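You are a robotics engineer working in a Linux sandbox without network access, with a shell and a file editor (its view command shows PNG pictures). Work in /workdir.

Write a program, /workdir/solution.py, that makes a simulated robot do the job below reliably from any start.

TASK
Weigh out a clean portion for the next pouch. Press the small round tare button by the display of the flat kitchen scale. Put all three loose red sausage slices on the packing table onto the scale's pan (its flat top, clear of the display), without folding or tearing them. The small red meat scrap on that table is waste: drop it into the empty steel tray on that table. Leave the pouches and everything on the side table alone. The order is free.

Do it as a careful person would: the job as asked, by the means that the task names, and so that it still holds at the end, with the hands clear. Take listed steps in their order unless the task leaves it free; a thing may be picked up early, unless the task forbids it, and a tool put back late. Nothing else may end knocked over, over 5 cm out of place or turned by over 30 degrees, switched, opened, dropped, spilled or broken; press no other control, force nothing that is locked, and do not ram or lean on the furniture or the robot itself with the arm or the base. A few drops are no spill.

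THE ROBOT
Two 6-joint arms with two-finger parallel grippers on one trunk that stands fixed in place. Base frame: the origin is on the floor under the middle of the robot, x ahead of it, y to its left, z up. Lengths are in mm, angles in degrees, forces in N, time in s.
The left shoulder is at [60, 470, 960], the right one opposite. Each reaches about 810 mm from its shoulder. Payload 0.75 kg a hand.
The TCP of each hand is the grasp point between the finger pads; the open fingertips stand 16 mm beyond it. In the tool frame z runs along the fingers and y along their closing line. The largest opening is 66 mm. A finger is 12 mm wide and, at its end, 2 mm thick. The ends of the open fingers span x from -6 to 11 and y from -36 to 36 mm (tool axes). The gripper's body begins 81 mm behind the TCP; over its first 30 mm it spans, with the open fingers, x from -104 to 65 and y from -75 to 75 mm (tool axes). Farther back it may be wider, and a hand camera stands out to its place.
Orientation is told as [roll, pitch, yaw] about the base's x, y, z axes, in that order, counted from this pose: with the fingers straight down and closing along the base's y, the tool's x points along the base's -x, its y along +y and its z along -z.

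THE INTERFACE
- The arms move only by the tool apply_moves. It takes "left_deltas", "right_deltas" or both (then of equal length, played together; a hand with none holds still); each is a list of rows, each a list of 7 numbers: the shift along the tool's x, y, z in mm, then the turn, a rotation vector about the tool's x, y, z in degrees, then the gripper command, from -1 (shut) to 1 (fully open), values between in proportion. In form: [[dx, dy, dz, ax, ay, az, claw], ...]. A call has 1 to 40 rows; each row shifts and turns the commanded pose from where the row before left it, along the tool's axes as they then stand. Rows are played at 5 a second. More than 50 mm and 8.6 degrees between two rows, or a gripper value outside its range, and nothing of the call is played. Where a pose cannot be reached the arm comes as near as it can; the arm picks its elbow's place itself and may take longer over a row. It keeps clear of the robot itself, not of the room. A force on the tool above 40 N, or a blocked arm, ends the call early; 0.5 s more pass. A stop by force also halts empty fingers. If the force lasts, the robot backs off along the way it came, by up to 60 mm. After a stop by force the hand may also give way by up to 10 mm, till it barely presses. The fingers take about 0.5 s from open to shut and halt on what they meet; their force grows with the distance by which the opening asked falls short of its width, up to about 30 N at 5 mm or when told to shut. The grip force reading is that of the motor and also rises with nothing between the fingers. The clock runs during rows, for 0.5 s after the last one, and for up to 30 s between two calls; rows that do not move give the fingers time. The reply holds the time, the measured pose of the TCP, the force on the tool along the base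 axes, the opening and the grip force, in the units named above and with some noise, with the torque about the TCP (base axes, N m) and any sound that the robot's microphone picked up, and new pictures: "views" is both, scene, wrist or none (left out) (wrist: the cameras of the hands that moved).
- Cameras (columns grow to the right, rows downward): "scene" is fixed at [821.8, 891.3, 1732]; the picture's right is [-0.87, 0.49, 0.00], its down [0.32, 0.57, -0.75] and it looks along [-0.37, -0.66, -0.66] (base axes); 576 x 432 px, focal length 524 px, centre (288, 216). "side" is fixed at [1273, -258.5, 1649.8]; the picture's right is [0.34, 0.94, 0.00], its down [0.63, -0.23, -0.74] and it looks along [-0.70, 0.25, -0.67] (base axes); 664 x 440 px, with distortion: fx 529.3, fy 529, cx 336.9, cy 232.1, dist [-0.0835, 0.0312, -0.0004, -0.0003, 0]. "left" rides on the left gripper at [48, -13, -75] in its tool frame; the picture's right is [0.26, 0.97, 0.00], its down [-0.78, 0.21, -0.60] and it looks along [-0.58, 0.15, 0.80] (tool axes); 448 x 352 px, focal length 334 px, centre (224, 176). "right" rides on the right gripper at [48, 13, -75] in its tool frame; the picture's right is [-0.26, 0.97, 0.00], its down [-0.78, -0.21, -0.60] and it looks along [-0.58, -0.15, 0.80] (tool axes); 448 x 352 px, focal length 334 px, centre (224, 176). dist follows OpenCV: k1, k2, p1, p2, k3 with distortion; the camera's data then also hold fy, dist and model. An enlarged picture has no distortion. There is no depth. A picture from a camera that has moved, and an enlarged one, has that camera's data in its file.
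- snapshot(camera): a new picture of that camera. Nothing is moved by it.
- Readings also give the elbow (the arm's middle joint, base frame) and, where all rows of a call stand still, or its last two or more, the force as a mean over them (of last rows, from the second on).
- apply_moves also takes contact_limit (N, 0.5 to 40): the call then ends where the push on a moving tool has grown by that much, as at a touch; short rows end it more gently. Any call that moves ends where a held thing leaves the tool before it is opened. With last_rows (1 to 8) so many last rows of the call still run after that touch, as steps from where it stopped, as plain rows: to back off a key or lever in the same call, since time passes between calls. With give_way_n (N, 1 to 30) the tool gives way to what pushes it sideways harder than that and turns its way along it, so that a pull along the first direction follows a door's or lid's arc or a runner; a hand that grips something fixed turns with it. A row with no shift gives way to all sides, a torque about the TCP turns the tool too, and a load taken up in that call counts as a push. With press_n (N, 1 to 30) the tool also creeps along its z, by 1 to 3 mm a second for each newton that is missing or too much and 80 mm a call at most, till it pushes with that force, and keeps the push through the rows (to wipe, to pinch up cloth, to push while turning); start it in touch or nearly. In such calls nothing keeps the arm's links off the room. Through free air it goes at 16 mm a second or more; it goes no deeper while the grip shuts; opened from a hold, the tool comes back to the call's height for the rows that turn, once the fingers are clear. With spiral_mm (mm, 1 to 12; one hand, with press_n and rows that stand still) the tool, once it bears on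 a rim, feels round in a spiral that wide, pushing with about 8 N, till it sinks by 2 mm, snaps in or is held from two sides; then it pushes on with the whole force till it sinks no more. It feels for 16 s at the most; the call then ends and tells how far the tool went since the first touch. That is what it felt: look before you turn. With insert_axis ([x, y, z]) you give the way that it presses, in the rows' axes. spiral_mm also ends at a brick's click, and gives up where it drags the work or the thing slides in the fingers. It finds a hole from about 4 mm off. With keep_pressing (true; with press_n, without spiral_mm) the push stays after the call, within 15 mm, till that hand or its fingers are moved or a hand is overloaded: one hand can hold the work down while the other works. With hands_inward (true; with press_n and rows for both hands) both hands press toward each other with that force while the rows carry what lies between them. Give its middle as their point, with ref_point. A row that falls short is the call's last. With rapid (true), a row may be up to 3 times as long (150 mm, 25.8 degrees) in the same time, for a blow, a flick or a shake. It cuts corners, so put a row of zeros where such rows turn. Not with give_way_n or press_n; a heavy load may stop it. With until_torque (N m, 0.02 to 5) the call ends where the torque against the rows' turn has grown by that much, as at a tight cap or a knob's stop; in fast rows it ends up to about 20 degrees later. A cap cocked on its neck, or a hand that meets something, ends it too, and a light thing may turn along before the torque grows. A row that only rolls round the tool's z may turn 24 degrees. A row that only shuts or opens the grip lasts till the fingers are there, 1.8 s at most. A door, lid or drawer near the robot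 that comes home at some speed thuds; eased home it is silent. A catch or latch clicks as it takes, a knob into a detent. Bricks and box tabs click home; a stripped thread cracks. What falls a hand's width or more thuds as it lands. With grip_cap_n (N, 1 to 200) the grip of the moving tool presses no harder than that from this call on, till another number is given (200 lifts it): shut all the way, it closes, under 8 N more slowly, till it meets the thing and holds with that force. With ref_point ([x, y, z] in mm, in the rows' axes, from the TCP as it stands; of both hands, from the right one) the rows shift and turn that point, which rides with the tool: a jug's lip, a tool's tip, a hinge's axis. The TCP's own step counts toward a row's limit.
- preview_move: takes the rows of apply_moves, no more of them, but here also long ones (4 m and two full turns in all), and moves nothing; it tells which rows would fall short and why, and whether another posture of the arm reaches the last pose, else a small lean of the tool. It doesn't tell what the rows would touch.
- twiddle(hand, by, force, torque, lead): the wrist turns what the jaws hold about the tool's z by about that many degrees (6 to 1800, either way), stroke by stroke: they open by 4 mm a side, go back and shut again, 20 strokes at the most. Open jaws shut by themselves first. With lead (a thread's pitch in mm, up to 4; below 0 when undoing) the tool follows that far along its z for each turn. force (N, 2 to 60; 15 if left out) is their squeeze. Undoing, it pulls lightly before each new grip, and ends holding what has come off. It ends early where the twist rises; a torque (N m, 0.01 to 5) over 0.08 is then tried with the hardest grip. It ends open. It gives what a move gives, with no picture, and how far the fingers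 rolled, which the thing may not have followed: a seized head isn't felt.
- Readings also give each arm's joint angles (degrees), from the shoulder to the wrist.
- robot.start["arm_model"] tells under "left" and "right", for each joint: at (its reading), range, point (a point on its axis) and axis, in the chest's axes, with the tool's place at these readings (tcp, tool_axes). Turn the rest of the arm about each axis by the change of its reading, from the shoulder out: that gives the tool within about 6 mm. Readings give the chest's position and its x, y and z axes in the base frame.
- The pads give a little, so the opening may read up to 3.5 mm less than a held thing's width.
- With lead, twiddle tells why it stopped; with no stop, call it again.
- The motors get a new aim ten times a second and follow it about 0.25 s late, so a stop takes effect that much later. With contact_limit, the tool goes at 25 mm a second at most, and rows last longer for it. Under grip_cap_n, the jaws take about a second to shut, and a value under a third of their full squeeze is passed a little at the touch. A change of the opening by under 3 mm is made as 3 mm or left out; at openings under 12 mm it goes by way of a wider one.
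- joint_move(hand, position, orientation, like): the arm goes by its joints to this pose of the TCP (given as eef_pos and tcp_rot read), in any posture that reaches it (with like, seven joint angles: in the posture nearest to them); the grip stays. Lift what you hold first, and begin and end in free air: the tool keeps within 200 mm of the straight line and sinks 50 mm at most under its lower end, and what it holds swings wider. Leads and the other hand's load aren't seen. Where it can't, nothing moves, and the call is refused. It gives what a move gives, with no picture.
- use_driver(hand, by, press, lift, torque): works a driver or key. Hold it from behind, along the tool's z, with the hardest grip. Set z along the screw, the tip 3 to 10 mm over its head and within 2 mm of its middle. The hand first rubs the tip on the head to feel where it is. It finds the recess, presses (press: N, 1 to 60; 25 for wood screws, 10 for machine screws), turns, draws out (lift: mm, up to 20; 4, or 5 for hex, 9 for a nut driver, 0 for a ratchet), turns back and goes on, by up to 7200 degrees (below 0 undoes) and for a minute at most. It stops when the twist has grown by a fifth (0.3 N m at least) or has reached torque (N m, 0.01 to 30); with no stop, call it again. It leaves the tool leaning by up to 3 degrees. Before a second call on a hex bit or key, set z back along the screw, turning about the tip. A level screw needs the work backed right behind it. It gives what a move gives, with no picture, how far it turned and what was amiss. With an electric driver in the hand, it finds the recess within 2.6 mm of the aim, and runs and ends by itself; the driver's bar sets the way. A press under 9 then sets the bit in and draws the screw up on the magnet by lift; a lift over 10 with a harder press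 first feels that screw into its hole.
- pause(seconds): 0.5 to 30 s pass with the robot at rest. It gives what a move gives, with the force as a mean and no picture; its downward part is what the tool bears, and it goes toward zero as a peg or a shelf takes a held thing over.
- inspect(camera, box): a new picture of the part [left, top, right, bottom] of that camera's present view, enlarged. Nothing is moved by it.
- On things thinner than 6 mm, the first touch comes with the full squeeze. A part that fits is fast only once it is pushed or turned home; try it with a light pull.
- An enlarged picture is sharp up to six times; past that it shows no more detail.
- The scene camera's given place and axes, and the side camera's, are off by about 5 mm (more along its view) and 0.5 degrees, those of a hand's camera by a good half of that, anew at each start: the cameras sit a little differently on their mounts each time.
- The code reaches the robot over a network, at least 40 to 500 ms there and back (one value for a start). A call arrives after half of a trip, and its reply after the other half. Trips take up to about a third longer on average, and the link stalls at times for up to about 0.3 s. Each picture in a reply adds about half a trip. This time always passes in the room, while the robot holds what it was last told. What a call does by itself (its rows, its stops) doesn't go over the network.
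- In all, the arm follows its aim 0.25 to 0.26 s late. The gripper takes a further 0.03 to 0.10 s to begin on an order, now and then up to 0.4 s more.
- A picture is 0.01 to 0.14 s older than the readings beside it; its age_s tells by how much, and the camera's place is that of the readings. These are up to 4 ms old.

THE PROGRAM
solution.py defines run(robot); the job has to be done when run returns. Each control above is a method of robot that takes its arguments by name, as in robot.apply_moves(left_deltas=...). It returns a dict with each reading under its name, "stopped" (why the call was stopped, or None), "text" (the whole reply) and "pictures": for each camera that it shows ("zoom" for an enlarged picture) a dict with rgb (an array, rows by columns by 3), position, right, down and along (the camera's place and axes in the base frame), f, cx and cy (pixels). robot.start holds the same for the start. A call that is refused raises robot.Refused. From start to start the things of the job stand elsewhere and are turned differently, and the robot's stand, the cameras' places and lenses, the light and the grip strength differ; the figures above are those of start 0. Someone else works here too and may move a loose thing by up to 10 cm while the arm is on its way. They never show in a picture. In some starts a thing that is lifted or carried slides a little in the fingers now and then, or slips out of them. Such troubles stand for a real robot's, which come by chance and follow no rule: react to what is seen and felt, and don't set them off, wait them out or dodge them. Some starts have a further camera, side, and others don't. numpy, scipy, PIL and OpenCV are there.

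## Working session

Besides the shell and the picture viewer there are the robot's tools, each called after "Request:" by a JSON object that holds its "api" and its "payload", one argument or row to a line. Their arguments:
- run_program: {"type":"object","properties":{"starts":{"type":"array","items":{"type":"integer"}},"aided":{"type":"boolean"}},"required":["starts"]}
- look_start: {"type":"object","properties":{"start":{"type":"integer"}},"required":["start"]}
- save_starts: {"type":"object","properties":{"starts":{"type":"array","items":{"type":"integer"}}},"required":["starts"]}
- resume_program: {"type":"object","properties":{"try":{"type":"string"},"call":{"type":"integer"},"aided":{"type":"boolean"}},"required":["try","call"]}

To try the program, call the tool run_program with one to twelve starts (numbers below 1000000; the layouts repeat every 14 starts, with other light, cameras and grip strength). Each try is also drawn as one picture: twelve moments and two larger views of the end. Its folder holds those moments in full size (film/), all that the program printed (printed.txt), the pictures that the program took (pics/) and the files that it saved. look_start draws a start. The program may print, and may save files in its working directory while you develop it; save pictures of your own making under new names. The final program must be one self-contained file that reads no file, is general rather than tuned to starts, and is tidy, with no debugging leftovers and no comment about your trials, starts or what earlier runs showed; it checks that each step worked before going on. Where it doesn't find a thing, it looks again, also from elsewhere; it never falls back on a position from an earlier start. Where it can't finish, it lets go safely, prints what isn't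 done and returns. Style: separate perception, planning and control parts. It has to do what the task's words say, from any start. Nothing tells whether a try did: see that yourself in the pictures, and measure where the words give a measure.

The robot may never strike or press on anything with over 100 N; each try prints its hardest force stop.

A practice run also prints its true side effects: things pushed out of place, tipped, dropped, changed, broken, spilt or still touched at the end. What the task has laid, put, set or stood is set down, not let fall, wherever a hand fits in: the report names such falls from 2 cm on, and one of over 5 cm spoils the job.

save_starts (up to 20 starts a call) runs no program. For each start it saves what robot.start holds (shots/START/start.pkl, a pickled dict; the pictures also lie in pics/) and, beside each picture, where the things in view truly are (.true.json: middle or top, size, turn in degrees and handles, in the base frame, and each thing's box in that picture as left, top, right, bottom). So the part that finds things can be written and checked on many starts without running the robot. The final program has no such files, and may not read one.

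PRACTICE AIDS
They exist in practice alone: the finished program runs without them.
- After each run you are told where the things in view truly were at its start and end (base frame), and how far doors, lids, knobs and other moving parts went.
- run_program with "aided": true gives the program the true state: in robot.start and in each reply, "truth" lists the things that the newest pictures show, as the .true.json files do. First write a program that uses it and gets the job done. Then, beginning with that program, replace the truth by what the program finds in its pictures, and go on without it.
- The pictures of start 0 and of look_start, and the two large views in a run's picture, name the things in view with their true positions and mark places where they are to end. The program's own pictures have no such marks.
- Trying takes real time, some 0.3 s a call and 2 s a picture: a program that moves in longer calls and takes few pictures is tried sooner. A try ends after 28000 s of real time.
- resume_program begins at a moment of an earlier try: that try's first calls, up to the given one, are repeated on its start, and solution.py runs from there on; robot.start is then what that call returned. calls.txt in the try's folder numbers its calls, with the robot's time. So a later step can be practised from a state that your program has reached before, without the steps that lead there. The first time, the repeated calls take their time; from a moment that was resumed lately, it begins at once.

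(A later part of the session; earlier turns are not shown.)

```bash
cd /workdir && cat src/c_fixtures.py src/d_track.py src/e_plan.py
```

```text
def scale_edges():
    """Points on the scale's outline, display and button, their normals and which of these they are."""
    body, display = rounded_box(SCALE_HALF, SCALE_CORNER, 5), rounded_box(DISPLAY_HALF, 0, 2.5)
    ring = directions(24)
    points = np.vstack([body[0], display[0] + DISPLAY_AT, BUTTON_RADIUS * ring + BUTTON_AT])
    part = np.repeat(["body", "display", "button"], [len(body[0]), len(display[0]), len(ring)])
    return points, np.vstack([body[1], display[1], ring]), part


def greenness(rgb):
    red, green, blue = cv2.split(cv2.GaussianBlur(rgb, (0, 0), 0.9))
    return (green - 0.7 * red - 0.3 * blue) / 170


def edge_profiles(view, scale, offsets):
    """For each edge point of the scale: its pixel, its normal there and the edge strength along that."""
    local, normals, part = scale_edges()
    above = np.where(part == "button", BUTTON_HEIGHT / 2, 0.0)
    points = scale.place(local, above)
    pixels = view.project(points)
    tangent = view.project(scale.place(local + normals @ flat_turn(90), above)) - pixels
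    across = tangent @ flat_turn(90) / np.linalg.norm(tangent, axis=1, keepdims=True)
    across *= np.sign(((view.project(scale.place(local + normals, above)) - pixels) * across).sum(axis=1))[:, None]
    line = pixels[:, None] + offsets[:, None] * across[:, None]

    def rise(image):
        return sample(image, line + 0.8 * across[:, None]) - sample(image, line - 0.8 * across[:, None])

    light, green = rise(log_brightness(view.rgb)), rise(greenness(view.rgb))
    strength = np.select([part[:, None] == "body", part[:, None] == "display"], [np.abs(light), -5 * green], light)
    return pixels, across, strength * view.shows(line).all(axis=1, keepdims=True)


def find_scale(view, z):
    """The scale's rough place from its pale green display, or None."""
    middle, half, step = np.array([np.mean(WORK_X), np.mean(WORK_Y), z]), np.ptp(WORK_Y) / 2, 1.5
    image, seen = view.from_above(middle, half, step)
    green = np.uint8(np.clip(128 + 1000 * greenness(image), 0, 255))
    green = (green.astype(float) - cv2.medianBlur(green, 45)) / 1000 * seen * (image.mean(axis=2) > 60)
    part = scale_edges()[2]
    best, best_score = None, 0.0
    for threshold in (0.02, 0.035, 0.055):
        mask = cv2.morphologyEx(np.uint8(green > threshold), cv2.MORPH_CLOSE, np.ones((7, 7), np.uint8))
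        mask = cv2.morphologyEx(mask, cv2.MORPH_OPEN, np.ones((5, 5), np.uint8))
        for contour in cv2.findContours(mask, cv2.RETR_EXTERNAL, cv2.CHAIN_APPROX_NONE)[0]:
            centre, size, angle = cv2.minAreaRect(contour)
            size, centre = np.array(size) * step, middle[:2] - half + np.array(centre) * step
            if not (42 < size.max() < 80 and 13 < size.min() < 38 and in_work_area(centre)):
                continue
            angle += 90 * (size[0] > size[1])
            reach = 4 / view.pixel_size(at_height(centre, z))
            for guess in angle + np.add.outer([0, 180], np.arange(-12, 13, 3)).ravel():
                scale = Frame(at_height(centre - flat_turn(guess) @ DISPLAY_AT, z), guess)
                strength = edge_profiles(view, scale, np.linspace(-reach, reach, 9))[2]
                found = np.tanh(strength.max(axis=1) / 0.15)
                score = np.mean([found[part == name].mean() for name in ("body", "display", "button")])
                if score > best_score:
                    best, best_score = scale, score
    return best, best_score


def fit_scale(views, scale, change=None):
    """Fits the scale's edges in hand views; gives its place and what is left of the tool's turn error."""
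    local, _, part = scale_edges()
    above = np.where(part == "button", BUTTON_HEIGHT / 2, 0.0)
    start, spread = np.r_[scale.origin, scale.angle, 0, 0, 0], np.array([30, 30, 8, 10, 3, 3, 2.5])
    state = start if change is None else np.r_[start[:4], change]
    for reach in (10, 6, 4, 3, 2.5):
        offsets, matches = np.arange(-reach, reach + 0.1, 0.25), []
        for view in views:
            pixels, across, strength = edge_profiles(view.corrected(state[4:]), Frame(state[:3], state[3]), offsets)
            strength = strength * np.exp(-0.5 * (offsets / reach) ** 2)
            clear = strength.max(axis=1) > 0.025
            matches.append((view, clear, across, pixels + across * offsets[strength.argmax(axis=1), None]))

        def misses(guess):
            points = Frame(guess[:3], guess[3]).place(local, above)
            return np.concatenate([((view.corrected(guess[4:]).project(points) - edge) * across).sum(axis=1)[clear]
                                   for view, clear, across, edge in matches])

        state = least_squares(lambda guess: np.r_[misses(guess), (guess - start) / spread], state,
                              loss="cauchy", f_scale=max(0.7, reach / 5)).x
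    if np.sum(np.abs(misses(state)) < 1.5) < 50 * len(views):
        raise Unseen("the scale's edges are not clear")
    return Frame(state[:3], state[3]), state[4:]


def line_strengths(brightness, seen):
    """How clearly an edge runs along the columns, and along the rows, at each pixel."""
    along_x = np.abs(cv2.Sobel(brightness, cv2.CV_32F, 1, 0, scale=1 / 8))
    along_y = np.abs(cv2.Sobel(brightness, cv2.CV_32F, 0, 1, scale=1 / 8))
    seen = cv2.erode(np.uint8(seen), np.ones((5, 5), np.uint8))
    return (np.tanh(np.maximum(along_x - 1.5 * along_y, 0) / 0.04) * seen,
            np.tanh(np.maximum(along_y - 1.5 * along_x, 0) / 0.04) * seen)


def find_tray(view, z, scale):
    """The tray, told by the outer and inner edges of its lip; gives its place and a score up to 1."""
    middle, half, step = np.array([np.mean(WORK_X), np.mean(WORK_Y), z]), np.ptp(WORK_Y) / 2 + 60, 3.0
    image, seen = view.from_above(middle, half, step)
    brightness, size = log_brightness(image, 0.6), seen.shape
    pivot = ((size[1] - 1) / 2, (size[0] - 1) / 2)
    grid = (np.dstack(np.meshgrid(np.arange(size[1]), np.arange(size[0]))) - pivot) * step
    best, best_score = None, 0.0
    for angle in np.arange(0, 180, 3.0):
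        warp = cv2.getRotationMatrix2D(pivot, angle, 1.0)
        edges = line_strengths(cv2.warpAffine(brightness, warp, size[::-1]),
                               cv2.warpAffine(np.uint8(seen), warp, size[::-1], flags=cv2.INTER_NEAREST))
        sides = []
        for axis in (0, 1):
            run = int(2 * (TRAY_HALF[1 - axis] - 25) / step) | 1
            lines = cv2.blur(cv2.dilate(edges[axis], np.ones((3, 1) if axis else (1, 3), np.uint8)),
                             (run, 1) if axis else (1, run))
            for sign in (-1, 1):
                outer, inner = (np.roll(lines, sign * round((TRAY_HALF[axis] - inset) / step), 1 - axis)
                                for inset in (0, TRAY_LIP))
                sides.append((outer + inner) / 2)
        places = middle[:2] + grid @ flat_turn(angle).T
        score = (np.mean(sides, axis=0) + np.min(sides, axis=0)) / 2
        score *= (places[..., 0] > WORK_X[0] + TRAY_HALF[1]) & (places[..., 1] > WORK_Y[0] + TRAY_HALF[1])
        if scale is not None:
            score *= np.linalg.norm(places - scale.origin[:2], axis=-1) > SCALE_HALF[1] + TRAY_HALF[1]
        index = np.unravel_index(score.argmax(), size)
        if score[index] > best_score:
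            best, best_score = Frame(at_height(places[index], z), angle), float(score[index])
    return best, best_score


def fit_tray(view, tray, near):
    """The tray shifted so that its lip beside a place lies on the edges in a view; unchanged if none show."""
    outline, normals = rounded_box(TRAY_HALF, TRAY_CORNER, 5)
    beside = np.linalg.norm(tray.place(outline)[:, :2] - near[:2], axis=1) < 150
    offsets = np.arange(-36.0, 37.0, 1.5)
    shifts = at_height(np.dstack(np.meshgrid(offsets, offsets)).reshape(-1, 1, 2), 0.0)
    pixels = [view.project(tray.place((outline - inset * normals)[beside]) + shifts)
              for inset in (-2, 2, TRAY_LIP - 2, TRAY_LIP + 2)]
    outside, outer, inner, inside = (sample(log_brightness(view.rgb), ring) for ring in pixels)
    rises = np.array([outer - outside, inner - inside])
    strength = np.tanh(np.maximum(rises, -0.6 * rises) / 0.15).sum(axis=0)
    score = ((strength - 0.7) * view.shows(pixels[0]) * view.shows(pixels[-1])).sum(axis=1)
    score -= 0.05 * np.linalg.norm(shifts[:, 0], axis=1)
    return Frame(tray.origin + shifts[score.argmax(), 0], tray.angle) if score.max() > 4 else tray


def find_rims(view, near):
    """The table's near and right rim beside a place, each as the outline of a wall behind its bright crest."""
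    half, step, rims = 180.0, 1.5, []
    image, seen = view.from_above(near, half, step)
    brightness, size = log_brightness(image), seen.shape
    offsets = step * np.arange(size[0]) - half
    for square in (0, 90):
        best, best_score = None, 0.55
        for angle in square + np.arange(-8.0, 9.0):
            warp = cv2.getRotationMatrix2D((half / step, half / step), angle, 1.0)
            shown = cv2.erode(cv2.warpAffine(np.uint8(seen), warp, size), np.ones((1, 7), np.uint8))
            crest = cv2.morphologyEx(cv2.warpAffine(brightness, warp, size), cv2.MORPH_TOPHAT, np.ones((1, 7), np.uint8))
            score = (np.tanh(np.maximum(crest - 0.04, 0) / 0.12) * shown).sum(axis=0)
            score *= (offsets < 5) * (offsets > -110) / np.maximum(shown.sum(axis=0), 170 / step)
            if score.max() > best_score:
                best_score = score.max()
                crest_at = offsets[np.flatnonzero(score > 0.85 * best_score)[-1]]
                best = Frame(near, angle).place([[crest_at + x, y] for x in (-40, 2) for y in (-400, 400)])
        if best is not None:
            rims.append(best[:, :2])
    return rims


def fit_tilt(sightings, error):
    """The error of the tool's turn reading that makes a thing stand still over several hand views."""
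    pixels = [patch.view.project(at_height(patch.centre, patch.z)) for patch in sightings]

    def drift(change):
        places = np.array([patch.view.corrected(change).on_plane(pixel, patch.z)
                           for patch, pixel in zip(sightings, pixels)])
        return (places - places.mean(axis=0)).ravel()

    change = least_squares(lambda change: np.r_[drift(change) / 0.5, change / 2.5], np.zeros(3)).x
    if np.abs(drift(change)).max() > 4 or np.linalg.norm(error + change) > 12:
        raise Unseen("the thing did not lie still")
    return change


def shift_between(known, seen):
    """How far a partly hidden outline lies from where the whole of it was; None if they do not match."""
    normals = directions(48)
    reach = seen.outline @ normals.T
    usable = seen.own[reach.argmax(axis=0)]
    if usable.sum() < 14:
        return None
    normals, growth = normals[usable], (reach.max(axis=0) - (known.hull @ normals.T).max(axis=0))[usable]
    shift = np.linalg.solve(normals.T @ normals + 0.2 * np.eye(2), normals.T @ growth)
    return shift if np.abs(normals @ shift - growth).mean() < 3 else None


def held_slope(view, length):
    """The slope of the far half of a slice between the fingertips (up is positive); None if there is none."""
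    grip = view.tcp + view.tool @ TIP + UP * SLICE_THICKNESS / 2
    ahead = np.cross(view.tool[:, 1], UP)
    grip_pixel = view.project(grip)
    for pixels, _ in red_outlines(view, grip[2]):
        if cv2.pointPolygonTest(np.float32(pixels), grip_pixel.tolist(), True) > -8:
            slopes = np.arange(-70.0, 41.0, 2.0)
            along, up = np.cos(np.radians(slopes))[:, None], np.sin(np.radians(slopes))[:, None]
            ends = view.project(grip + (along * ahead + up * UP) * length / 2 + (along * UP - up * ahead) * 2)
            forward = view.project(grip + ahead) - grip_pixel
            slope = slopes[np.abs(ends @ forward - (pixels @ forward).max()).argmin()]
            return float(slope) if slope < slopes[-1] else 0.0  # longer than any slope makes it: two overlap
    return None


# ------------------------------------------------------------------------------------------------
# Planning
# ------------------------------------------------------------------------------------------------

@dataclass
class Grasp:
    place: np.ndarray
    yaw: float      # the heading in which the hand's camera looks; the fingers close across it
    lean: float     # how far the fingers point that way instead of straight down
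    width: float    # of the thing between the fingertips
    opening: float  # on the way down
    room: float = np.inf       # between the hand and what stands around
    pull: np.ndarray = None    # set where the thing is only to be drawn this far along the table

    @property
    def tool(self):
        return tool_axes(self.yaw, self.lean)


def tool_axes(yaw, lean):
    return turn(UP * yaw) @ np.diag([-1.0, 1.0, -1.0]) @ turn([0, -lean, 0])


def nearer_hand(*places):
    return min(SHOULDER, key=lambda hand: max(distance(SHOULDER[hand], place) for place in places))


def bearing(hand, place):
    return heading(np.asarray(place)[:2] - SHOULDER[hand][:2])


def outward_yaw(hand, place, axis):
    """Of the two ways along an axis, the one that points away from the shoulder."""
    return bearing(hand, place) + wrap(axis - bearing(hand, place), 180)


def wrist_roll(hand, tip, tool):
    """How far the hand is turned from facing away from the shoulder."""
    return wrap(heading(-tool[:, 0]) - bearing(hand, tip))


def within_reach(hand, tip, tool):
    """Whether the arm takes this pose with its elbow bent and its wrist short of its stop."""
    wrist = tip + tool @ (WRIST - TIP) - SHOULDER[hand]
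    span = np.linalg.norm(wrist)
    if span > EASY_REACH:
        return False
    level = at_height(wrist, 0.0) / np.hypot(*wrist[:2])
    pitch = np.arcsin(wrist[2] / span) - np.arccos(span / 2 / ARM_LINK)
    forearm = np.cos(pitch) * level + np.sin(pitch) * UP
    return forearm @ tool[:, 2] > np.cos(np.radians(115))


def least_lean(hand, tip_for, yaw, lowest=0.0):
    """The smallest lean with which the fingertips reach tip_for(tool)."""
    for lean in np.arange(lowest, 41.0, 2.5):
        tool = tool_axes(yaw, lean)
        if within_reach(hand, tip_for(tool), tool):
            return float(lean)
    raise OutOfReach("a place is out of reach")


def sight_line(hand, tool, place, height):
    """Where the fingertips stand, at a height above a place, when the camera sees it between them."""
    back = tool @ (CAMERA[hand] - TIP)
    return place + back * height / back[2]


def plan_look(hand, place, height, aside, lean):
    """Fingertip place and tool axes for a view of a place, leaning more than asked only where reach needs it."""
    yaw = bearing(hand, place) + aside
    tool = tool_axes(yaw, least_lean(hand, lambda tool: sight_line(hand, tool, place, height + 30), yaw, lean))
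    return sight_line(hand, tool, place, height), tool


def hand_points(grasp):
    """Points on the fingers and the gripper's body, counted from the surface that the fingertips touch."""
    points = [BODY]
    for side in (-1, 1):
        corners = finger_corners(side, grasp.opening)
        points += [corners[:-4] + part * (corners[4:] - corners[:-4]) for part in np.arange(0, 1, 0.1)]
    points = (np.vstack(points) - TIP) @ grasp.tool.T
    return points - UP * points[:, 2].min()


def clearance(points, obstacles):
    """The least gap between points (heights above the table) and obstacles (outline, height)."""
    gaps = [gap_to(outline, points[points[:, 2] < height + 3]) for outline, height in obstacles]
    return min([np.inf] + [gap.min() for gap in gaps if len(gap)])


def grasp_at(hand, patch, place, obstacles, best_lean, tried):
    """The grasp that keeps fingers and view clearest of the obstacles, unlike those tried at this place."""
    walls = [(outline, height) for outline, height in obstacles if height > SCALE_HEIGHT]
    tried = [grasp for grasp in tried if distance(grasp.place, place) < 25]
    ahead, square = bearing(hand, place), outward_yaw(hand, place, patch.angle)
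    skews, skew_cost = (np.arange(-180, 180, 7.5), 0.03) if patch.is_scrap else (np.array([0, -12, 12]), 0.4)
    best, best_score = None, -np.inf
    for yaw, lean in itertools.product(square + skews, np.arange(-20.0, 31.0, 5.0)):
        tool, roll = tool_axes(yaw, lean), abs(wrap(yaw - ahead))
        stations = [sight_line(hand, tool, place, height) for height in (0, LOOK_HEIGHT)]
        if roll > WRIST_ROLL or not all(within_reach(hand, tip, tool) for tip in stations):
            continue
        sight = np.vstack([sight_line(hand, tool, at_height(patch.hull[::3], 3.0), h) for h in (12, 25, 37)])
        score = (min(clearance(sight, walls), 3) - skew_cost * abs(wrap(yaw - square, 180))
                 - 0.2 * abs(lean - best_lean) - 0.015 * roll
                 - 8 * sum(abs(wrap(yaw - old.yaw)) < 20 and abs(lean - old.lean) < 8 for old in tried))
        along, across = ((patch.outline - place[:2]) @ flat_turn(yaw)).T
        width = np.ptp(across[np.abs(along) < 10])
        for spare in (17, 10):
            grasp = Grasp(place, yaw, lean, width, min(width + spare, FULL_OPENING))
            grasp.room = clearance(hand_points(grasp) + at_height(place, 0.0), obstacles)
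            total = score + min(grasp.room, 6) + 0.3 * min(grasp.room, 16) + 0.4 * spare
            if total > best_score:
                best, best_score = grasp, total
    if best is None:
        raise OutOfReach("no grasp is within reach")
    return best


def plan_grasp(hand, patch, surface, obstacles, best_lean, tried):
    """A grasp round a thing's middle or, where a finger does not fit beside a slice, one to pull it clear."""
    obstacles = [(outline, height) for outline, height in obstacles if gap_to(outline, [patch.centre])[0] < 130]
    middle = grasp_at(hand, patch, at_height(patch.centre, surface), obstacles, best_lean, tried)
    failures = sum(distance(grasp.place, patch.centre) < 10 for grasp in tried)
    if patch.is_scrap or middle.room > min(3 * failures, 6) - 1:
        return middle
    reach = 0.33 * patch.length * flat_turn(patch.angle)[:, 0]
    end = max((grasp_at(hand, patch, at_height(patch.centre + side * reach, surface), obstacles, best_lean, tried)
               for side in (-1, 1)), key=lambda grasp: grasp.room)
    end.pull = max(30 * directions(12), key=lambda pull: clearance(at_height(patch.hull + pull, 0.0), obstacles))
    return end if end.room > middle.room + 1 else middle


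def plan_slot(scale, length, width, placed):
    """Place and axis for one more slice: side by side, filling the pan from one edge with room for the fingers."""
    ellipse = directions(24) * [length / 2, width / 2]
    others = [scale.local(patch.hull) for patch in placed]
    us, vs = np.meshgrid(np.arange(-48.0, 49.0, 4.0), np.arange(-60.0, 61.0, 1.0))
    middles = np.c_[us.ravel(), vs.ravel()]
    best, best_score = None, -np.inf
    for angle in (0, -20, 20, -45, 45, 90):
        outlines = middles[:, None] + ellipse @ flat_turn(angle).T
        margin = (np.array(PAN_HALF) - np.abs(outlines)).min(axis=(1, 2))
        room = np.full(len(middles), np.inf)
        for other in others:
            room = np.minimum(room, gap_to(other, outlines + PAN_AT).min(axis=1) - 1)
        score = (np.minimum(np.minimum(margin, room), 11) + 3 * np.minimum(margin - 5, 0)
                 - 0.05 * middles[:, 1] - 0.1 * np.abs(middles[:, 0]) - 0.08 * abs(angle))
        if score.max() > best_score:
            best, best_score = (middles[score.argmax()] + PAN_AT, angle), score.max()
    return scale.place(best[0]), scale.angle + best[1]


def support_height(patch, scale):
    """How high above the table a slice's middle lies: on the scale, leaning on its edge or off it."""
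    body = scale.place(rounded_box(SCALE_HALF, SCALE_CORNER, 40)[0])
    outside, overlap = gap_to(body, [patch.centre])[0], -gap_to(body, patch.hull).min()
    if outside < 0:
        return SCALE_HEIGHT
    if overlap < 4:
        return 0.0
    reach = outside + overlap
    return SCALE_HEIGHT * reach / (reach + outside)


def drop_point(hand, tray):
    """A place well inside the tray, on the side toward the shoulder."""
    spare = np.array([35.0, 6.0])
    return tray.place(np.clip(tray.local(SHOULDER[hand]) / 8, -spare, spare))
```

```bash
cd /workdir && cat src/f_control.py
```

```text
# ------------------------------------------------------------------------------------------------
# Control
# ------------------------------------------------------------------------------------------------

class Arm:
    """One soft arm. Every move is the difference between the wanted pose and the one that is read."""

    def __init__(self, robot, hand):
        self.robot, self.hand, self.reply = robot, hand, robot.start
        self.opening = FULL_OPENING
        self.error = np.zeros(3)  # from the tool's turn as read to its true turn
        self.table = TABLE_Z      # where this arm's readings put the table top
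        self.mount_shifts = []
        self.sinking_forces = []  # upward force readings while sinking through free air
        self.overshoot = 0.0      # how far the command lies below what the fingertips touch
        self.holding = False      # whether something may be between the fingers
        self.home = self.tip, self.tool
        self.view()

    def read(self, name):
        return np.array(self.reply[f"{self.hand}_{name}"], float)

    @property
    def tool_as_read(self):
        return Rotation.from_euler("xyz", self.read("tcp_rot"), degrees=True).as_matrix() @ tool_axes(0, 0)

    @property
    def tool(self):
        return turn(self.error) @ self.tool_as_read

    @property
    def tip(self):
        """The middle of the fingertips, at the height of their lower corner."""
        return self.read("eef_pos") + tip_offset(self.tool)

    @property
    def push(self):
        """The upward force beyond what the joints' friction shows when sinking freely."""
        return self.read("contact_force")[2] - max(self.sinking_forces[-5:] + [6.0])

    def view(self):
        """The hand's picture that came with the last reply, else a new one."""
        reply = self.reply
        if self.hand not in reply["pictures"]:
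            reply = self.robot.snapshot(camera=self.hand)
            self.reply = {**self.reply, **reply}
        view = HandView(reply["pictures"][self.hand], self.read("eef_pos"), self.tool_as_read,
                        float(self.read("gripper_width")))
        if view.opening > FULL_OPENING - 2 and len(self.mount_shifts) < 5:
            shift = find_mount_shift(view)
            self.mount_shifts += [] if shift is None else [shift]
        return view.mounted(np.median(self.mount_shifts or [np.zeros(3)], axis=0)).corrected(self.error)

    def play(self, shift, rotation, speed=30.0, rest=0, **options):
        """Shifts the TCP (base axes) and turns the tool (tool axes) along a straight path."""
        count = int(np.ceil(max(np.linalg.norm(shift) / speed, np.linalg.norm(rotation) / 6, 1)))
        claw = float(np.clip(2 * self.opening / FULL_OPENING - 1, -1, 1))
        rows = [[*(shift / count) @ self.tool_as_read @ turn(rotation * i / count), *rotation / count, claw]
                for i in range(count)] + [[0, 0, 0, 0, 0, 0, claw]] * rest
        self.reply = self.robot.apply_moves(**{f"{self.hand}_deltas": np.array(rows, float).tolist()}, **options)
        if self.reply.get("stopped"):
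            self.holding &= "left the tool" not in self.reply["stopped"]
            raise Trouble(f"the move was stopped: {self.reply['stopped']}")
        if any("out of reach" in key for key in self.reply):
            raise OutOfReach("the arm fell short of a pose")

    def move(self, tip, tool, speed=30.0, **options):
        self.overshoot = 0.0
        self.play(tip - tip_offset(tool) - self.read("eef_pos"), turn_between(self.tool, tool), speed, **options)

    def settle(self, tip, tool, tolerance=1.5):
        """Repeats a move until the joints' slack is taken up."""
        for _ in range(4):
            if distance(self.tip, tip) < tolerance and np.linalg.norm(turn_between(self.tool, tool)) < 1.5:
                return
            self.move(at_height(tip, min(tip[2], self.tip[2] - 0.5)), tool)

    def pinch(self, opening, cap=NO_GRIP_CAP):
        self.opening, self.holding = opening, True
        self.play(np.zeros(3), np.zeros(3), rest=1, grip_cap_n=cap)

    def let_go(self, opening):
        self.opening, self.holding = opening, False
        self.play(np.zeros(3), np.zeros(3), rest=1, grip_cap_n=NO_GRIP_CAP)

    def shoulder_up(self, angle, drop=0.0):
        """Turns the command about the shoulder alone, which takes up that joint's slack without moving."""
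        arm = self.read("eef_pos") - SHOULDER[self.hand]
        axis = np.cross(arm, UP) / np.hypot(*arm[:2])
        self.play(turn(axis * angle) @ arm - arm - UP * drop, axis * angle @ self.tool_as_read)

    def ease(self):
        """Takes the load off what the fingertips touch, so that the fingers can move."""
        self.shoulder_up(1.2, -self.overshoot)
        self.overshoot = 0.0

    def rise(self, z, speed=30.0):
        """Straight up to a height; the arm lags, so the rest is made up for."""
        place, tool = self.tip, self.tool
        for _ in range(4):
            if self.tip[2] > z - 3:
                return
            self.move(at_height(place, z + self.overshoot), tool, speed)

    def withdraw(self):
        """Draws the hand back along its fingers until it is above everything on the table."""
        for _ in range(3):
            if self.tip[2] > self.table + 90:
                return
            back = self.tool[:, 2] / self.tool[2, 2]
            self.move(self.tip + back * (self.table + 120 + self.overshoot - self.tip[2]), self.tool)

    def travel(self, tip, tool, **options):
        """Goes to a pose in free air, over the things on the table, and arrives sinking."""
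        self.withdraw()
        self.opening = FULL_OPENING
        if abs(wrist_roll(self.hand, tip, tool) - wrist_roll(self.hand, self.tip, self.tool)) > 100:
            self.move(self.tip, tool_axes(bearing(self.hand, self.tip), 5))
        self.move(tip + UP * 30, tool)
        if self.tip[2] < tip[2] + 20:
            self.move(tip + UP * 30, tool)
        self.move(tip, tool, **options)
        self.sinking_forces = [self.read("contact_force")[2]]

    def sink(self, place, tool, drop):
        """One step down over a place. True if the fingertips bear on something."""
        before = self.tip
        aside = (place[:2] - before[:2]) * (self.overshoot < 2.5)
        overshoot = self.overshoot
        self.move(at_height(before[:2] + aside, before[2] - drop), tool if overshoot < 2.5 else self.tool, speed=8.0)
        short = drop - (before[2] - self.tip[2])
        if short < 0.3 * drop and self.push < 3.5:
            self.sinking_forces.append(self.read("contact_force")[2])
        self.overshoot = max(0.0, overshoot + short) if self.push > 2 else 0.0
        return self.push > 4.5 and self.overshoot > 1.0 or self.push > 15

    def descend(self, place, tool, expected=None):
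        """Lowers the fingertips to a place, in short steps near an expected surface. True on a touch."""
        careful = -np.inf if expected is None else expected + 5
        for _ in range(40):
            left = self.tip[2] - place[2]
            if left < 1:
                return False
            if self.sink(place, tool, min(left, np.clip(self.tip[2] - careful, 2.0, 8.0))):
                return True
        raise Trouble("the arm does not come down")

    def carry(self, tip, tool):
        """Moves at a steady low height, in short legs that each make up for the arm's sag."""
        start, start_tool = self.tip, self.tool
        rotation = turn_between(start_tool, tool)
        legs = int(np.ceil(max(distance(start, tip) / 22, np.linalg.norm(rotation) / 12, 1)))
        for part in np.arange(1, legs + 1) / legs:
            self.move(at_height(start + part * (tip - start), tip[2]), start_tool @ turn(rotation * part), speed=12.0)


def tip_offset(tool):
    return tool @ TIP - UP * TIP_HALF_WIDTH * abs(tool[2, 0])
```

```bash
cd /workdir && cat src/g_job.py
```

```text
# ------------------------------------------------------------------------------------------------
# The job
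# ------------------------------------------------------------------------------------------------

class Job:
    def __init__(self, robot):
        self.robot = robot
        self.arms = {hand: Arm(robot, hand) for hand in SHOULDER}
        self.cameras = [name for name in robot.start["pictures"] if name not in SHOULDER]
        self.scale = self.tray = None
        self.tried = []   # the grasps so far; one that failed is not repeated in the same way
        self.visits = []  # where the hand went to pick something up, once for each time
        self.regrips = 0  # how often the present slice did not come up level
        self.scrap_was_lifted = False

    def attempt(self, what, step, tries):
        """Runs a step until it says it is done; after trouble the hands are raised and it starts afresh."""
        for _ in range(tries):
            try:
                if step():
                    return True
            except (Trouble, self.robot.Refused) as trouble:
                print(f"{what}: {trouble}")
                for arm in self.arms.values():
                    self.back_off(arm)
        return False

    def back_off(self, arm):
        for _ in range(2):
            with contextlib.suppress(Trouble, self.robot.Refused):
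                arm.withdraw()
                return

    def rest(self, *arms):
        """Takes arms, both by default, back to where they stood at the start."""
        for arm in arms or self.arms.values():
            if distance(arm.tip, arm.home[0]) > 40 or arm.tip[2] < arm.table + 120:
                arm.travel(*arm.home)
        return True

    # --- Looking ---

    def fixed_views(self):
        for camera in self.cameras:
            yield View(self.robot.snapshot(camera=camera)["pictures"][camera])

    def look(self, arm, place, height, aside=0.0, lean=0.0):
        tip, tool = plan_look(arm.hand, place, height, aside, lean)
        for other in self.arms.values():
            if other is not arm and distance(other.tip, tip) < 300:
                self.rest(other)
        arm.travel(tip, tool, views="wrist")
        return arm.view()

    def search(self, near):
        """Views of the table, one at a time: the fixed cameras, then the hands, beginning near a place."""
        yield from self.fixed_views()
        places = [np.array([x, y, TABLE_Z]) for x in (380.0, 580.0) for y in np.arange(-350.0, 500.0, 165.0)]
        for height, lean in ((220, -12.5), (180, 7.5)):
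            for place in sorted(places, key=lambda place: distance(place, near) + place[0]):
                with contextlib.suppress(OutOfReach):
                    yield self.look(self.arms[nearer_hand(place)], place, height, lean=lean)

    def find_places(self, find, near):
        """Where the first view that shows any wanted thing puts them; places that led nowhere come last."""
        for view in self.search(near):
            places = [patch.centre for patch in find(view, TABLE_Z + SLICE_THICKNESS / 2)
                      if sum(distance(patch.centre, old) < 15 for old in self.visits) < PATIENCE]
            if places:
                return places
        self.visits = []
        raise Unseen("it is nowhere to be seen")

    def locate_scale(self):
        """Finds the scale and measures it in a view from above, which is returned with the arm."""
        if self.scale is None:
            for view in self.search(near=(0, 0)):
                scale, score = find_scale(view, TABLE_Z + SCALE_HEIGHT)
                if score > 0.5:
                    self.scale = scale
                    break
            else:
                raise Unseen("no scale is to be seen")
        for _ in range(3):
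            guess, self.scale = self.scale, None
            arm = self.arms[nearer_hand(guess.origin)]
            yaw = outward_yaw(arm.hand, guess.origin, guess.angle)
            aim = guess.origin - 40 * turn(UP * yaw)[:, 0]
            view = self.look(arm, aim, 185, aside=yaw - bearing(arm.hand, aim))
            scale, score = find_scale(view, arm.table + SCALE_HEIGHT)
            scale = scale if score > 0.45 else guess
            if distance(scale.origin, guess.origin) < 45:
                self.scale, change = fit_scale([view], scale)
                arm.error = arm.error + change
                return arm, view.corrected(change)
            self.scale = scale
        raise Unseen("the scale does not stay in view")

    def locate_tray(self, views):
        """Takes the tray's place from the clearest of some views; keeps the old one if none is clear."""
        best_score = 0.6
        for count, view in enumerate(views, 1):
            tray, score = find_tray(view, TABLE_Z + TRAY_HEIGHT, self.scale)
            if score > best_score:
                self.tray, best_score = tray, score
            if best_score > 0.93 or best_score > 0.6 and count >= len(self.cameras):
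                break
        if self.tray is None:
            raise Unseen("no tray is to be seen")

    # --- Tare ---

    def tare(self):
        arm, _ = self.locate_scale()
        scale, button = self.scale, self.scale.place(BUTTON_AT, BUTTON_HEIGHT)
        yaw = bearing(arm.hand, button)
        tool = tool_axes(yaw, least_lean(arm.hand, lambda tool: button + UP * 10, yaw, lowest=10.0))
        aim, views = (np.array(BUTTON_AT) + DISPLAY_AT) / 2, []
        for height in (130, 65):
            go = arm.move if views else arm.travel
            go(sight_line(arm.hand, tool, scale.place(aim), height), tool, views="wrist")
            views.append(arm.view())
            found, score = find_scale(views[-1], scale.origin[2])
            if score > 0.45 and distance(found.origin, scale.origin) > 40:
                self.scale = found
                raise Trouble("the scale has been moved")
            scale, change = fit_scale(views, found if len(views) == 1 and score > 0.45 else scale,
                                      None if len(views) == 1 else change)
        arm.error = arm.error + change
        button = scale.place(BUTTON_AT, BUTTON_HEIGHT)
        over = button + at_height(turn(UP * yaw)[:2, 0] * (TIP_HALF_WIDTH - 1), 0.0)
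        arm.opening = 0.0
        arm.move(over + UP * 35, tool)
        arm.settle(over + UP * 30, tool)
        clicked = self.press(arm, over, tool)
        arm.rise(button[2] + 15)
        if not clicked:
            raise Trouble("the button gave no click")
        return True

    @staticmethod
    def press(arm, button, tool):
        """Presses in short steps until the button has clicked and is fully down."""
        arm.descend(button + UP * 6, tool)
        clicked, enough = "click" in str(arm.reply.get("heard")), 27.0
        for _ in range(24):
            if arm.push > enough or arm.tip[2] < button[2] - 10:
                break
            try:
                arm.sink(button, tool, 2.0)
            except Trouble:
                enough = -np.inf
            if not clicked and "click" in str(arm.reply.get("heard")):
                clicked, enough = True, min(enough, max(9.0, 1.8 * arm.push))
        return clicked

    # --- Picking up ---

    def obstacles(self, arm, patch, floor):
        """What stands around a thing, as outlines with their heights above the surface under it."""
        view = patch.view
        things = [(rim, RIM_HEIGHT) for rim in find_rims(view, at_height(patch.centre, arm.table + RIM_HEIGHT))]
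        if self.tray is not None:
            tray = fit_tray(view, self.tray, patch.centre)
            things.append((tray.place(rounded_box(TRAY_HALF, TRAY_CORNER, 50)[0]), TRAY_HEIGHT))
        if self.scale is not None and floor == 0:
            things.append((self.scale.place(rounded_box(SCALE_HALF, SCALE_CORNER, 50)[0]), SCALE_HEIGHT))
        things += [(other.hull, floor + SLICE_THICKNESS) for other in red_patches(view, patch.z)
                   if other.length > 35 and distance(other.centre, patch.centre) > 8]
        return [(outline, height - floor) for outline, height in things]

    def sight(self, arm, find, near, within):
        """The thing nearest to a place in the hand's view, outlined at the height where it lies, and that height."""
        patches = find(arm.view(), arm.table + SLICE_THICKNESS / 2)
        patch = min(patches, key=lambda patch: distance(patch.centre, near), default=None)
        if patch is None or distance(patch.centre, near) > within:
            raise Unseen("the thing is not where it was seen")
        floor = 0.0
        for _ in range(2 if self.scale is not None else 0):
            floor = support_height(patch.again(z=arm.table + max(floor, 9) + SLICE_THICKNESS / 2), self.scale)
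        return patch.again(z=arm.table + floor + (2.5 if patch.is_scrap else SLICE_THICKNESS / 2)), floor

    def close_in(self, arm, find, patch, tool, heights):
        """Follows the line of sight down to a thing, which shows the tool's true tilt; gives all its sightings."""
        sightings = [patch]
        for height in heights:
            place = at_height(sightings[-1].centre, patch.z)
            arm.move(sight_line(arm.hand, tool, place, height), tool, views="wrist")
            sightings.append(self.sight(arm, find, place, 25 + patch.z - arm.table)[0].again(z=patch.z))
        change = fit_tilt(sightings, arm.error)
        arm.error = arm.error + change
        return [sighting.again(change) for sighting in sightings]

    def survey(self, arm, find, place):
        """Looks at a thing from one side after another; gives it as seen from high up, and its height."""
        self.visits.append(place)
        for aside, lean in VIEWPOINTS:
            with contextlib.suppress(Unseen, OutOfReach):
                self.look(arm, at_height(place, arm.table), LOOK_HEIGHT, aside, lean)
                patch, floor = self.sight(arm, find, place, 140)
                return self.close_in(arm, find, patch, arm.tool, [MIDDLE_HEIGHT - 25])[0], floor
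        self.visits += [place] * PATIENCE
        raise Unseen("the thing is not where it was seen")

    def straddle(self, arm, find, place, lean_for):
        """Brings the open fingertips down on both sides of a thing; gives the thing and the grasp."""
        planned, floor = self.survey(arm, find, place)
        surface = arm.table + floor
        grasp = plan_grasp(arm.hand, planned, surface, self.obstacles(arm, planned, floor),
                           lean_for(planned), self.tried)
        self.tried.append(grasp)
        middle = at_height(planned.centre, surface)
        arm.travel(sight_line(arm.hand, grasp.tool, middle, LOOK_HEIGHT), grasp.tool, views="wrist")
        patch = self.sight(arm, find, middle, 50)[0].again(z=planned.z)
        patch = self.close_in(arm, find, patch, grasp.tool, [MIDDLE_HEIGHT, NEAR_HEIGHT])[-1]
        if patch.is_slice:
            turned = wrap(patch.angle - planned.angle, 180)
            if abs(turned) > 12 or abs(patch.width - planned.width) > 6:
                raise Trouble("the slice does not lie as it did")
            grasp.yaw += turned

        tool, arm.opening = grasp.tool, grasp.opening
        spot = patch.centre + (grasp.place - middle)[:2]
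        arm.move(at_height(spot, surface + NEAR_HEIGHT - 8), tool)
        arm.settle(at_height(spot, surface + NEAR_HEIGHT - 10), tool, 3.0)
        check_height = CHECK_HEIGHT if grasp.room > 5 else SCALE_HEIGHT + 6
        if arm.descend(at_height(spot, surface + check_height), tool):
            raise Trouble("the hand met something on the way down")
        spot = self.centre_over(arm, patch, spot, tool)
        leaning = 0 < floor < SCALE_HEIGHT
        touched = arm.descend(at_height(spot, surface - (4 if leaning else 12)), tool, expected=surface)
        if arm.tip[2] > surface + 8:
            raise Trouble("the fingers stand on something")
        if touched:
            if floor == 0 and abs(arm.tip[2] - TABLE_Z) < 5:
                arm.table = arm.tip[2]
            arm.ease()
        return patch, grasp

    @staticmethod
    def centre_over(arm, patch, aim, tool):
        """From just above a thing, looks where a place on it truly lies and goes there; gives that place."""
        for _ in range(3):
            shifts = [shift_between(patch, seen) for seen in red_patches(arm.view(), patch.z)
                      if distance(seen.centre, patch.centre) < patch.length / 2 + 8]
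            shift = min((shift for shift in shifts if shift is not None), key=np.linalg.norm, default=None)
            if shift is None or np.linalg.norm(shift) > 14:
                raise Unseen("the thing is not between the fingers")
            spot = aim + shift
            if distance(arm.tip, spot) < 3:
                break
            arm.settle(at_height(spot, arm.tip[2]), tool, 2.5)
        return spot

    def set_down(self, arm, opening):
        """After trouble: lowers what the fingers still hold onto whatever is below, and opens them."""
        with contextlib.suppress(Trouble):
            if arm.holding:
                over_scale = self.scale is not None and self.scale.margin(arm.tip, SCALE_HALF) > -10
                arm.descend(at_height(arm.tip, arm.table + SCALE_HEIGHT * over_scale + 4), arm.tool)
        arm.let_go(opening)

    # --- Slices ---

    def on_pan(self, patch):
        lifted = patch.again(z=self.scale.origin[2] + SLICE_THICKNESS / 2)
        return self.scale.margin(lifted.hull, PAN_HALF, PAN_AT) > -2

    def loose_slices(self, view, z):
        """The slices that are not on the pan. The fixed cameras can only tell those that lie well off it."""
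        slices = find_slices(view, z)
        if isinstance(view, HandView):
            return [patch for patch in slices if not self.on_pan(patch)]
        return [patch for patch in slices if self.scale.margin(patch.centre, PAN_HALF, PAN_AT) < -15]

    def weigh(self):
        """Checks the pan and lays one more slice on it; True once all of them lie there."""
        arm, view = self.locate_scale()
        on_scale = [patch for patch in red_patches(view, self.scale.origin[2] + SLICE_THICKNESS / 2)
                    if patch.length > 42 and patch.width > 15 and self.scale.margin(patch.centre, SCALE_HALF) > 0]
        placed = [patch for patch in on_scale if self.on_pan(patch)]
        if len(placed) >= SLICE_COUNT:
            return True
        strays = [patch.centre for patch in on_scale if patch not in placed]
        places = strays or self.find_places(self.loose_slices, self.scale.origin)
        place = min(places, key=lambda place: self.scale.local(place)[1])

        def slot_for(patch):
            slot, axis = plan_slot(self.scale, patch.length, patch.width, placed)
            yaw = outward_yaw(arm.hand, slot, axis)
            return slot, yaw, least_lean(arm.hand, lambda tool: slot + UP * 15, yaw)

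        patch, grasp = self.straddle(arm, self.loose_slices, place, lambda patch: max(slot_for(patch)[2], 9.0))
        slot, yaw, lean = slot_for(patch)
        try:
            if grasp.pull is None:
                self.lay_on_pan(arm, patch, grasp, slot, yaw, max(grasp.lean, lean - 5))
            else:
                self.pull_clear(arm, grasp)
        except (Trouble, self.robot.Refused):
            self.set_down(arm, patch.width + 7)
            raise
        return False

    @staticmethod
    def pull_clear(arm, grasp):
        """Draws a slice by its end to where the fingers fit round its middle."""
        arm.pinch(PINCH * grasp.width)
        arm.shoulder_up(0.8)
        arm.carry(at_height(arm.tip[:2] + grasp.pull, arm.tip[2] + 3), arm.tool)
        arm.let_go(grasp.opening)

    def lay_on_pan(self, arm, patch, grasp, slot, yaw, lean):
        """Pinches the slice between the fingertips, carries it end first low over the pan and sets it down."""
        pan, tool = arm.table + SCALE_HEIGHT, tool_axes(yaw, lean)
        arm.pinch(PINCH * patch.width)
        arm.shoulder_up(0.8)
        arm.rise(pan + 16, speed=8.0)
        if abs(self.slope_of_held(arm, patch)) > 25 and self.regrips < 2:
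            self.regrips += 1
            raise Trouble("the slice did not come up level")
        arm.shoulder_up(-1.5)
        arm.carry(at_height(arm.tip, pan + 16), tool_axes(yaw, grasp.lean))
        arm.carry(at_height(slot, pan + 16), tool)
        arm.settle(at_height(slot, pan + 14), tool)
        self.slope_of_held(arm, patch)
        if arm.descend(at_height(slot, pan + 3), tool, expected=pan):
            arm.ease()
        arm.let_go(patch.width + 7)
        self.regrips = 0
        arm.shoulder_up(2.0)
        arm.rise(pan + 30, speed=10.0)

    @staticmethod
    def slope_of_held(arm, patch):
        slope = held_slope(arm.view(), patch.length)
        arm.holding = slope is not None
        if not arm.holding:
            raise Trouble("the slice is not in the fingers")
        return slope

    # --- Scrap ---

    def in_tray(self, patch):
        """Whether a thing is seen through the tray's opening."""
        return (self.tray.margin(patch.again(z=self.tray.origin[2]).centre, TRAY_HALF) > 0
                and self.tray.margin(patch.centre, TRAY_HALF) > 15)

    def loose_scraps(self, view, z):
        return [patch for patch in find_scraps(view, z) if not self.in_tray(patch)]

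    def discard(self):
        """Brings the scrap to the tray; True once it is seen in there."""
        self.locate_tray(self.search(near=(0, 0)) if self.tray is None else self.fixed_views())
        if self.scrap_was_lifted and self.tray_holds_scrap():
            return True
        places = self.find_places(self.loose_scraps, self.tray.origin)
        place = min(places, key=lambda place: distance(place, self.tray.origin))
        arm = self.arms[nearer_hand(place, self.tray.origin)]
        self.straddle(arm, self.loose_scraps, place, lambda patch: 0.0)
        try:
            self.drop_in_tray(arm)
        except (Trouble, self.robot.Refused):
            self.set_down(arm, 24.0)
            raise
        return False

    def drop_in_tray(self, arm):
        def check_hold():
            arm.holding = bool(arm.read("gripper_width") > 2.5)
            if not arm.holding:
                raise Trouble("the scrap is not in the fingers")

        height = arm.table + TRAY_HEIGHT + 22
        arm.pinch(0.0, cap=9)
        arm.pinch(0.0, cap=9)
        check_hold()
        self.scrap_was_lifted = True
        arm.shoulder_up(0.8)
        arm.rise(height, speed=12.0)
        check_hold()
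        if abs(wrist_roll(arm.hand, arm.tip, arm.tool)) > 90:
            arm.carry(at_height(arm.tip, height), tool_axes(bearing(arm.hand, arm.tip), 0))
        for _ in range(3):  # the tray may be moved meanwhile
            self.locate_tray(self.fixed_views())
            spot = at_height(drop_point(arm.hand, self.tray), height)
            if distance(spot, arm.tip) < 25:
                break
            yaw = bearing(arm.hand, spot)
            arm.carry(spot, tool_axes(yaw, least_lean(arm.hand, lambda tool: spot, yaw)))
            check_hold()
        arm.descend(at_height(arm.tip, arm.table + 18), arm.tool)
        arm.let_go(30.0)

    def tray_holds_scrap(self):
        arm = self.arms[nearer_hand(self.tray.origin)]
        for aside, lean in VIEWPOINTS:
            with contextlib.suppress(OutOfReach):
                view = self.look(arm, at_height(self.tray.origin, arm.table), 190, aside / 2, lean)
                self.tray = fit_tray(view, self.tray, self.tray.origin)
                if any(self.in_tray(patch) for patch in find_scraps(view, arm.table + 6)):
                    return True
        return False


def run(robot):
    job = Job(robot)
    tared = job.attempt("tare", job.tare, 5)
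    job.attempt("slices", job.weigh, 20)
    job.attempt("rest", job.rest, 2)
    discarded = job.attempt("scrap", job.discard, 14)
    job.attempt("rest", job.rest, 2)
    weighed = job.attempt("slices", job.weigh, 8)
    job.attempt("rest", job.rest, 2)
    parts = {"pressing the tare button": tared, "laying the slices on the pan": weighed,
             "dropping the scrap into the tray": discarded}
    left = [part for part, done in parts.items() if not done]
    print("Not done: " + "; ".join(left) if left else "Done: tared, three slices on the pan, scrap in the tray.")
```

```bash
cd /workdir && cat devtail.py t_all.py sub.py margins.py
```

```text
# ---- development harness (not part of the final program) ----
import pickle, traceback, functools
_plain_run = run
def _out(*a):
    with open('out.txt', 'a') as f:
        print(*a, file=f)
class _Proxy:
    def __init__(s, r):
        s._r, s.start, s.Refused, s.log = r, r.start, r.Refused, [('start', None, r.start)]
    def __getattr__(s, n):
        def f(**k):
            import sys
            fr, names = sys._getframe(1), []
            while fr and len(names) < 5:
                names.append(fr.f_code.co_name); fr = fr.f_back
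            tag = '<'.join(x for x in names if x not in ('play', 'attempt', 'run', '_plain_run', 'w'))
            o = getattr(s._r, n)(**k); s.log.append((tag, k, o))
            h = 'left' if 'left_deltas' in k or k.get('camera') == 'left' else 'right'
            d = np.sum(k.get(h + '_deltas', [[0] * 7]), axis=0)[:6].round(1)
            ex = {a: b for a, b in o.items() if a not in s.start and a != 'truth' and 'mean' not in a and 'allow' not in a}
            tr = [(t['centre'], t.get('top_z'), [c[2] for c in t.get('corners', [])]) for t in o.get('truth', []) if t['name'] in ('loose sausage slice', 'sausage scrap') and o['pictures'] and h + '_eef_pos' in o and distance(t['centre'], o[h + '_eef_pos']) < 45]
            _out(len(s.log) - 1, tag[:44], o.get('clock'), h[0], d, o.get(h + '_eef_pos'), o.get(h + '_tcp_rot'), 'F', o.get(h + '_contact_force'), 'w', o.get(h + '_gripper_width'), o.get(h + '_grip_force'), o.get('stopped') or '', ex or '', 'PIC' if o.get('pictures') else '', tr or '')
            return o
        return f
def _fmt(x):
    if isinstance(x, (tuple, list)): return '(' + ' '.join(map(_fmt, x)) + ')'
    if isinstance(x, Patch): return f'Patch{x.centre.round(1)} {x.length:.1f}x{x.width:.1f} a{x.angle:.0f} z{x.z:.1f}'
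    if isinstance(x, Frame): return f'Frame{x.origin.round(1)} {x.angle:.1f}'
    if isinstance(x, Grasp): return f'Grasp y{x.yaw:.0f} l{x.lean:.0f} o{x.opening:.0f} room{x.room:.1f} {"" if x.pull is None else x.pull.round()}'
    if isinstance(x, (float, np.floating)): return f'{x:.2f}'
    return str(np.round(x, 1)) if isinstance(x, np.ndarray) else str(x)
def _trace(f, name):
    def w(*a, **k):
        r = f(*a, **k); _out('   #', name, _fmt(r)); return r
    return w
for _n in 'find_scale fit_scale find_tray fit_tray fit_tilt shift_between held_slope plan_grasp plan_slot'.split():
    globals()[_n] = _trace(globals()[_n], _n)
Job.sight = _trace(Job.sight, 'sight')
PROVOKE = True
def _provoke(robot):
    import sys
    rng = np.random.default_rng(int(robot.start['pictures']['scene']['rgb'].sum()) % 100000)
    robot.start['pictures'].pop('side', None)
    plain, state = Arm.move, {'n': 0, 'leg': 0, 'at': int(rng.integers(2, 10))}
    def w(self, tip, tool, *a, **k):
        fr = sys._getframe(1)
        if fr.f_code.co_name == 'carry' and fr.f_back.f_code.co_name == 'lay_on_pan' and state['n'] < 3:
            state['leg'] += 1
            if state['leg'] == state['at']:
                state.update(n=state['n'] + 1, at=state['at'] + int(rng.integers(12, 24)))
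                _out('   PROVOKED slip at', self.tip.round())
                keep = self.opening; self.opening += 16
                try: plain(self, tip, tool, *a, **k)
                finally: self.opening = keep
                return
        plain(self, tip, tool, *a, **k)
    Arm.move = w
def run(robot):
    resumed = 'scene' not in robot.start['pictures']
    if resumed: robot.start['pictures']['scene'] = robot.snapshot(camera='scene')['pictures']['scene']
    if PROVOKE and not resumed: _provoke(robot)
    np.set_printoptions(suppress=True, linewidth=200)
    p = _Proxy(robot)
    global print
    import builtins
    def print(*a, **k):
        builtins.print(*a, **k)
        if not k: _out('   !!', *a)
    try:
        _plain_run(p)
    except Exception:
        _out(traceback.format_exc()); builtins.print(traceback.format_exc()[-600:])
    pickle.dump(p.log, open('log.pkl', 'wb'))
"""compare slices/scraps found by src_v2 and src over logged views"""
from dev import *
def build_dir(d):
    src=''.join(open(f).read() for f in sorted(glob.glob(d+'/*.py')))
    m=types.ModuleType('S0'); sys.modules['S0']=m; exec(compile(src,'S0','exec'),m.__dict__); return m
S0=build_dir('/workdir/src_v2')
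import collections,time; C=collections.Counter(); T=0
for r in sys.argv[1:]:
    r=r.replace('runs/',''); L=log(r); off=50*(int(r.split('start')[1])%14==11)
    for i,e in enumerate(L):
        o=e[-1]
        for h in o.get('pictures',{}):
            if i==0 and h in('left','right'): continue
            v=view_at(L,i,h) if h in('left','right') else S.View(o['pictures'][h])
            if h in('left','right') and v.tcp[2]<900: continue
            t=time.time(); b=S.find_slices(v,853.5); T=max(T,time.time()-t); a=S0.find_slices(v,853.5)
            C['views']+=1; C['old']+=len(a); C['new']+=len(b)
            for p in b:
                if not(90<p.centre[1]<450 and p.centre[0]<650+off): print('FALSE?',r,i,h,p.centre,round(p.colour,2),round(p.length),round(p.width))
            for p in a:
                if all(S.distance(p.centre,q.centre)>6 for q in b): print('lost',r,i,h,p.centre)
            a,b=S0.find_scraps(v,852.5),S.find_scraps(v,852.5); C['sc_old']+=len(a); C['sc_new']+=len(b)
            for p in b:
                if p.centre[1]>-120: print('scrap?',r,i,h,p.centre,round(p.colour,2),round(p.length),round(p.width),len(a))
print(C,T)
def sub(f,*pairs):
    f='/workdir/src/'+f
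    s=open(f).read()
    for a,b in pairs:
        assert s.count(a)==1,(a,s.count(a))
        s=s.replace(a,b)
    open(f,'w').write(s)
"""margins.py RUN... : slices' margins on the pan in the last view of the scale"""
from dev import *
ims=[]
for r in sys.argv[1:]:
    L=log(r)
    i=max(k for k,e in enumerate(L) if 'left' in e[-1].get('pictures',{}))
    v=view_at(L,i)
    sc,score=S.find_scale(v,868.); sc,ch=S.fit_scale([v],sc); v=v.corrected(ch)
    ps=[p for p in S.red_patches(v,sc.origin[2]+3.5) if p.length>42 and sc.margin(p.centre,S.SCALE_HALF)>0]
    ps.sort(key=lambda p:sc.local(p.centre)[1])
    print(r,' | '.join(f'{sc.local(p.centre)-S.PAN_AT} {p.length:.0f}x{p.width:.0f} a{S.wrap(p.angle-sc.angle,180):.0f} m{sc.margin(p.hull,S.PAN_HALF,S.PAN_AT):.1f}' for p in ps),'gaps',[round(float(S.gap_to(a.hull,b.hull).min()),1) for a,b in zip(ps,ps[1:])])
    im=draw(v,sc.origin[2]+3.5,r[4:])
    cv2.polylines(im,[np.int32(v.project(sc.place(np.array(S.PAN_AT)+np.array(S.PAN_HALF)*[[1,1],[1,-1],[-1,-1],[-1,1]])))],True,(255,0,255),1)
    ims.append(im)
montage(ims,4,'v/a.png',1)
```

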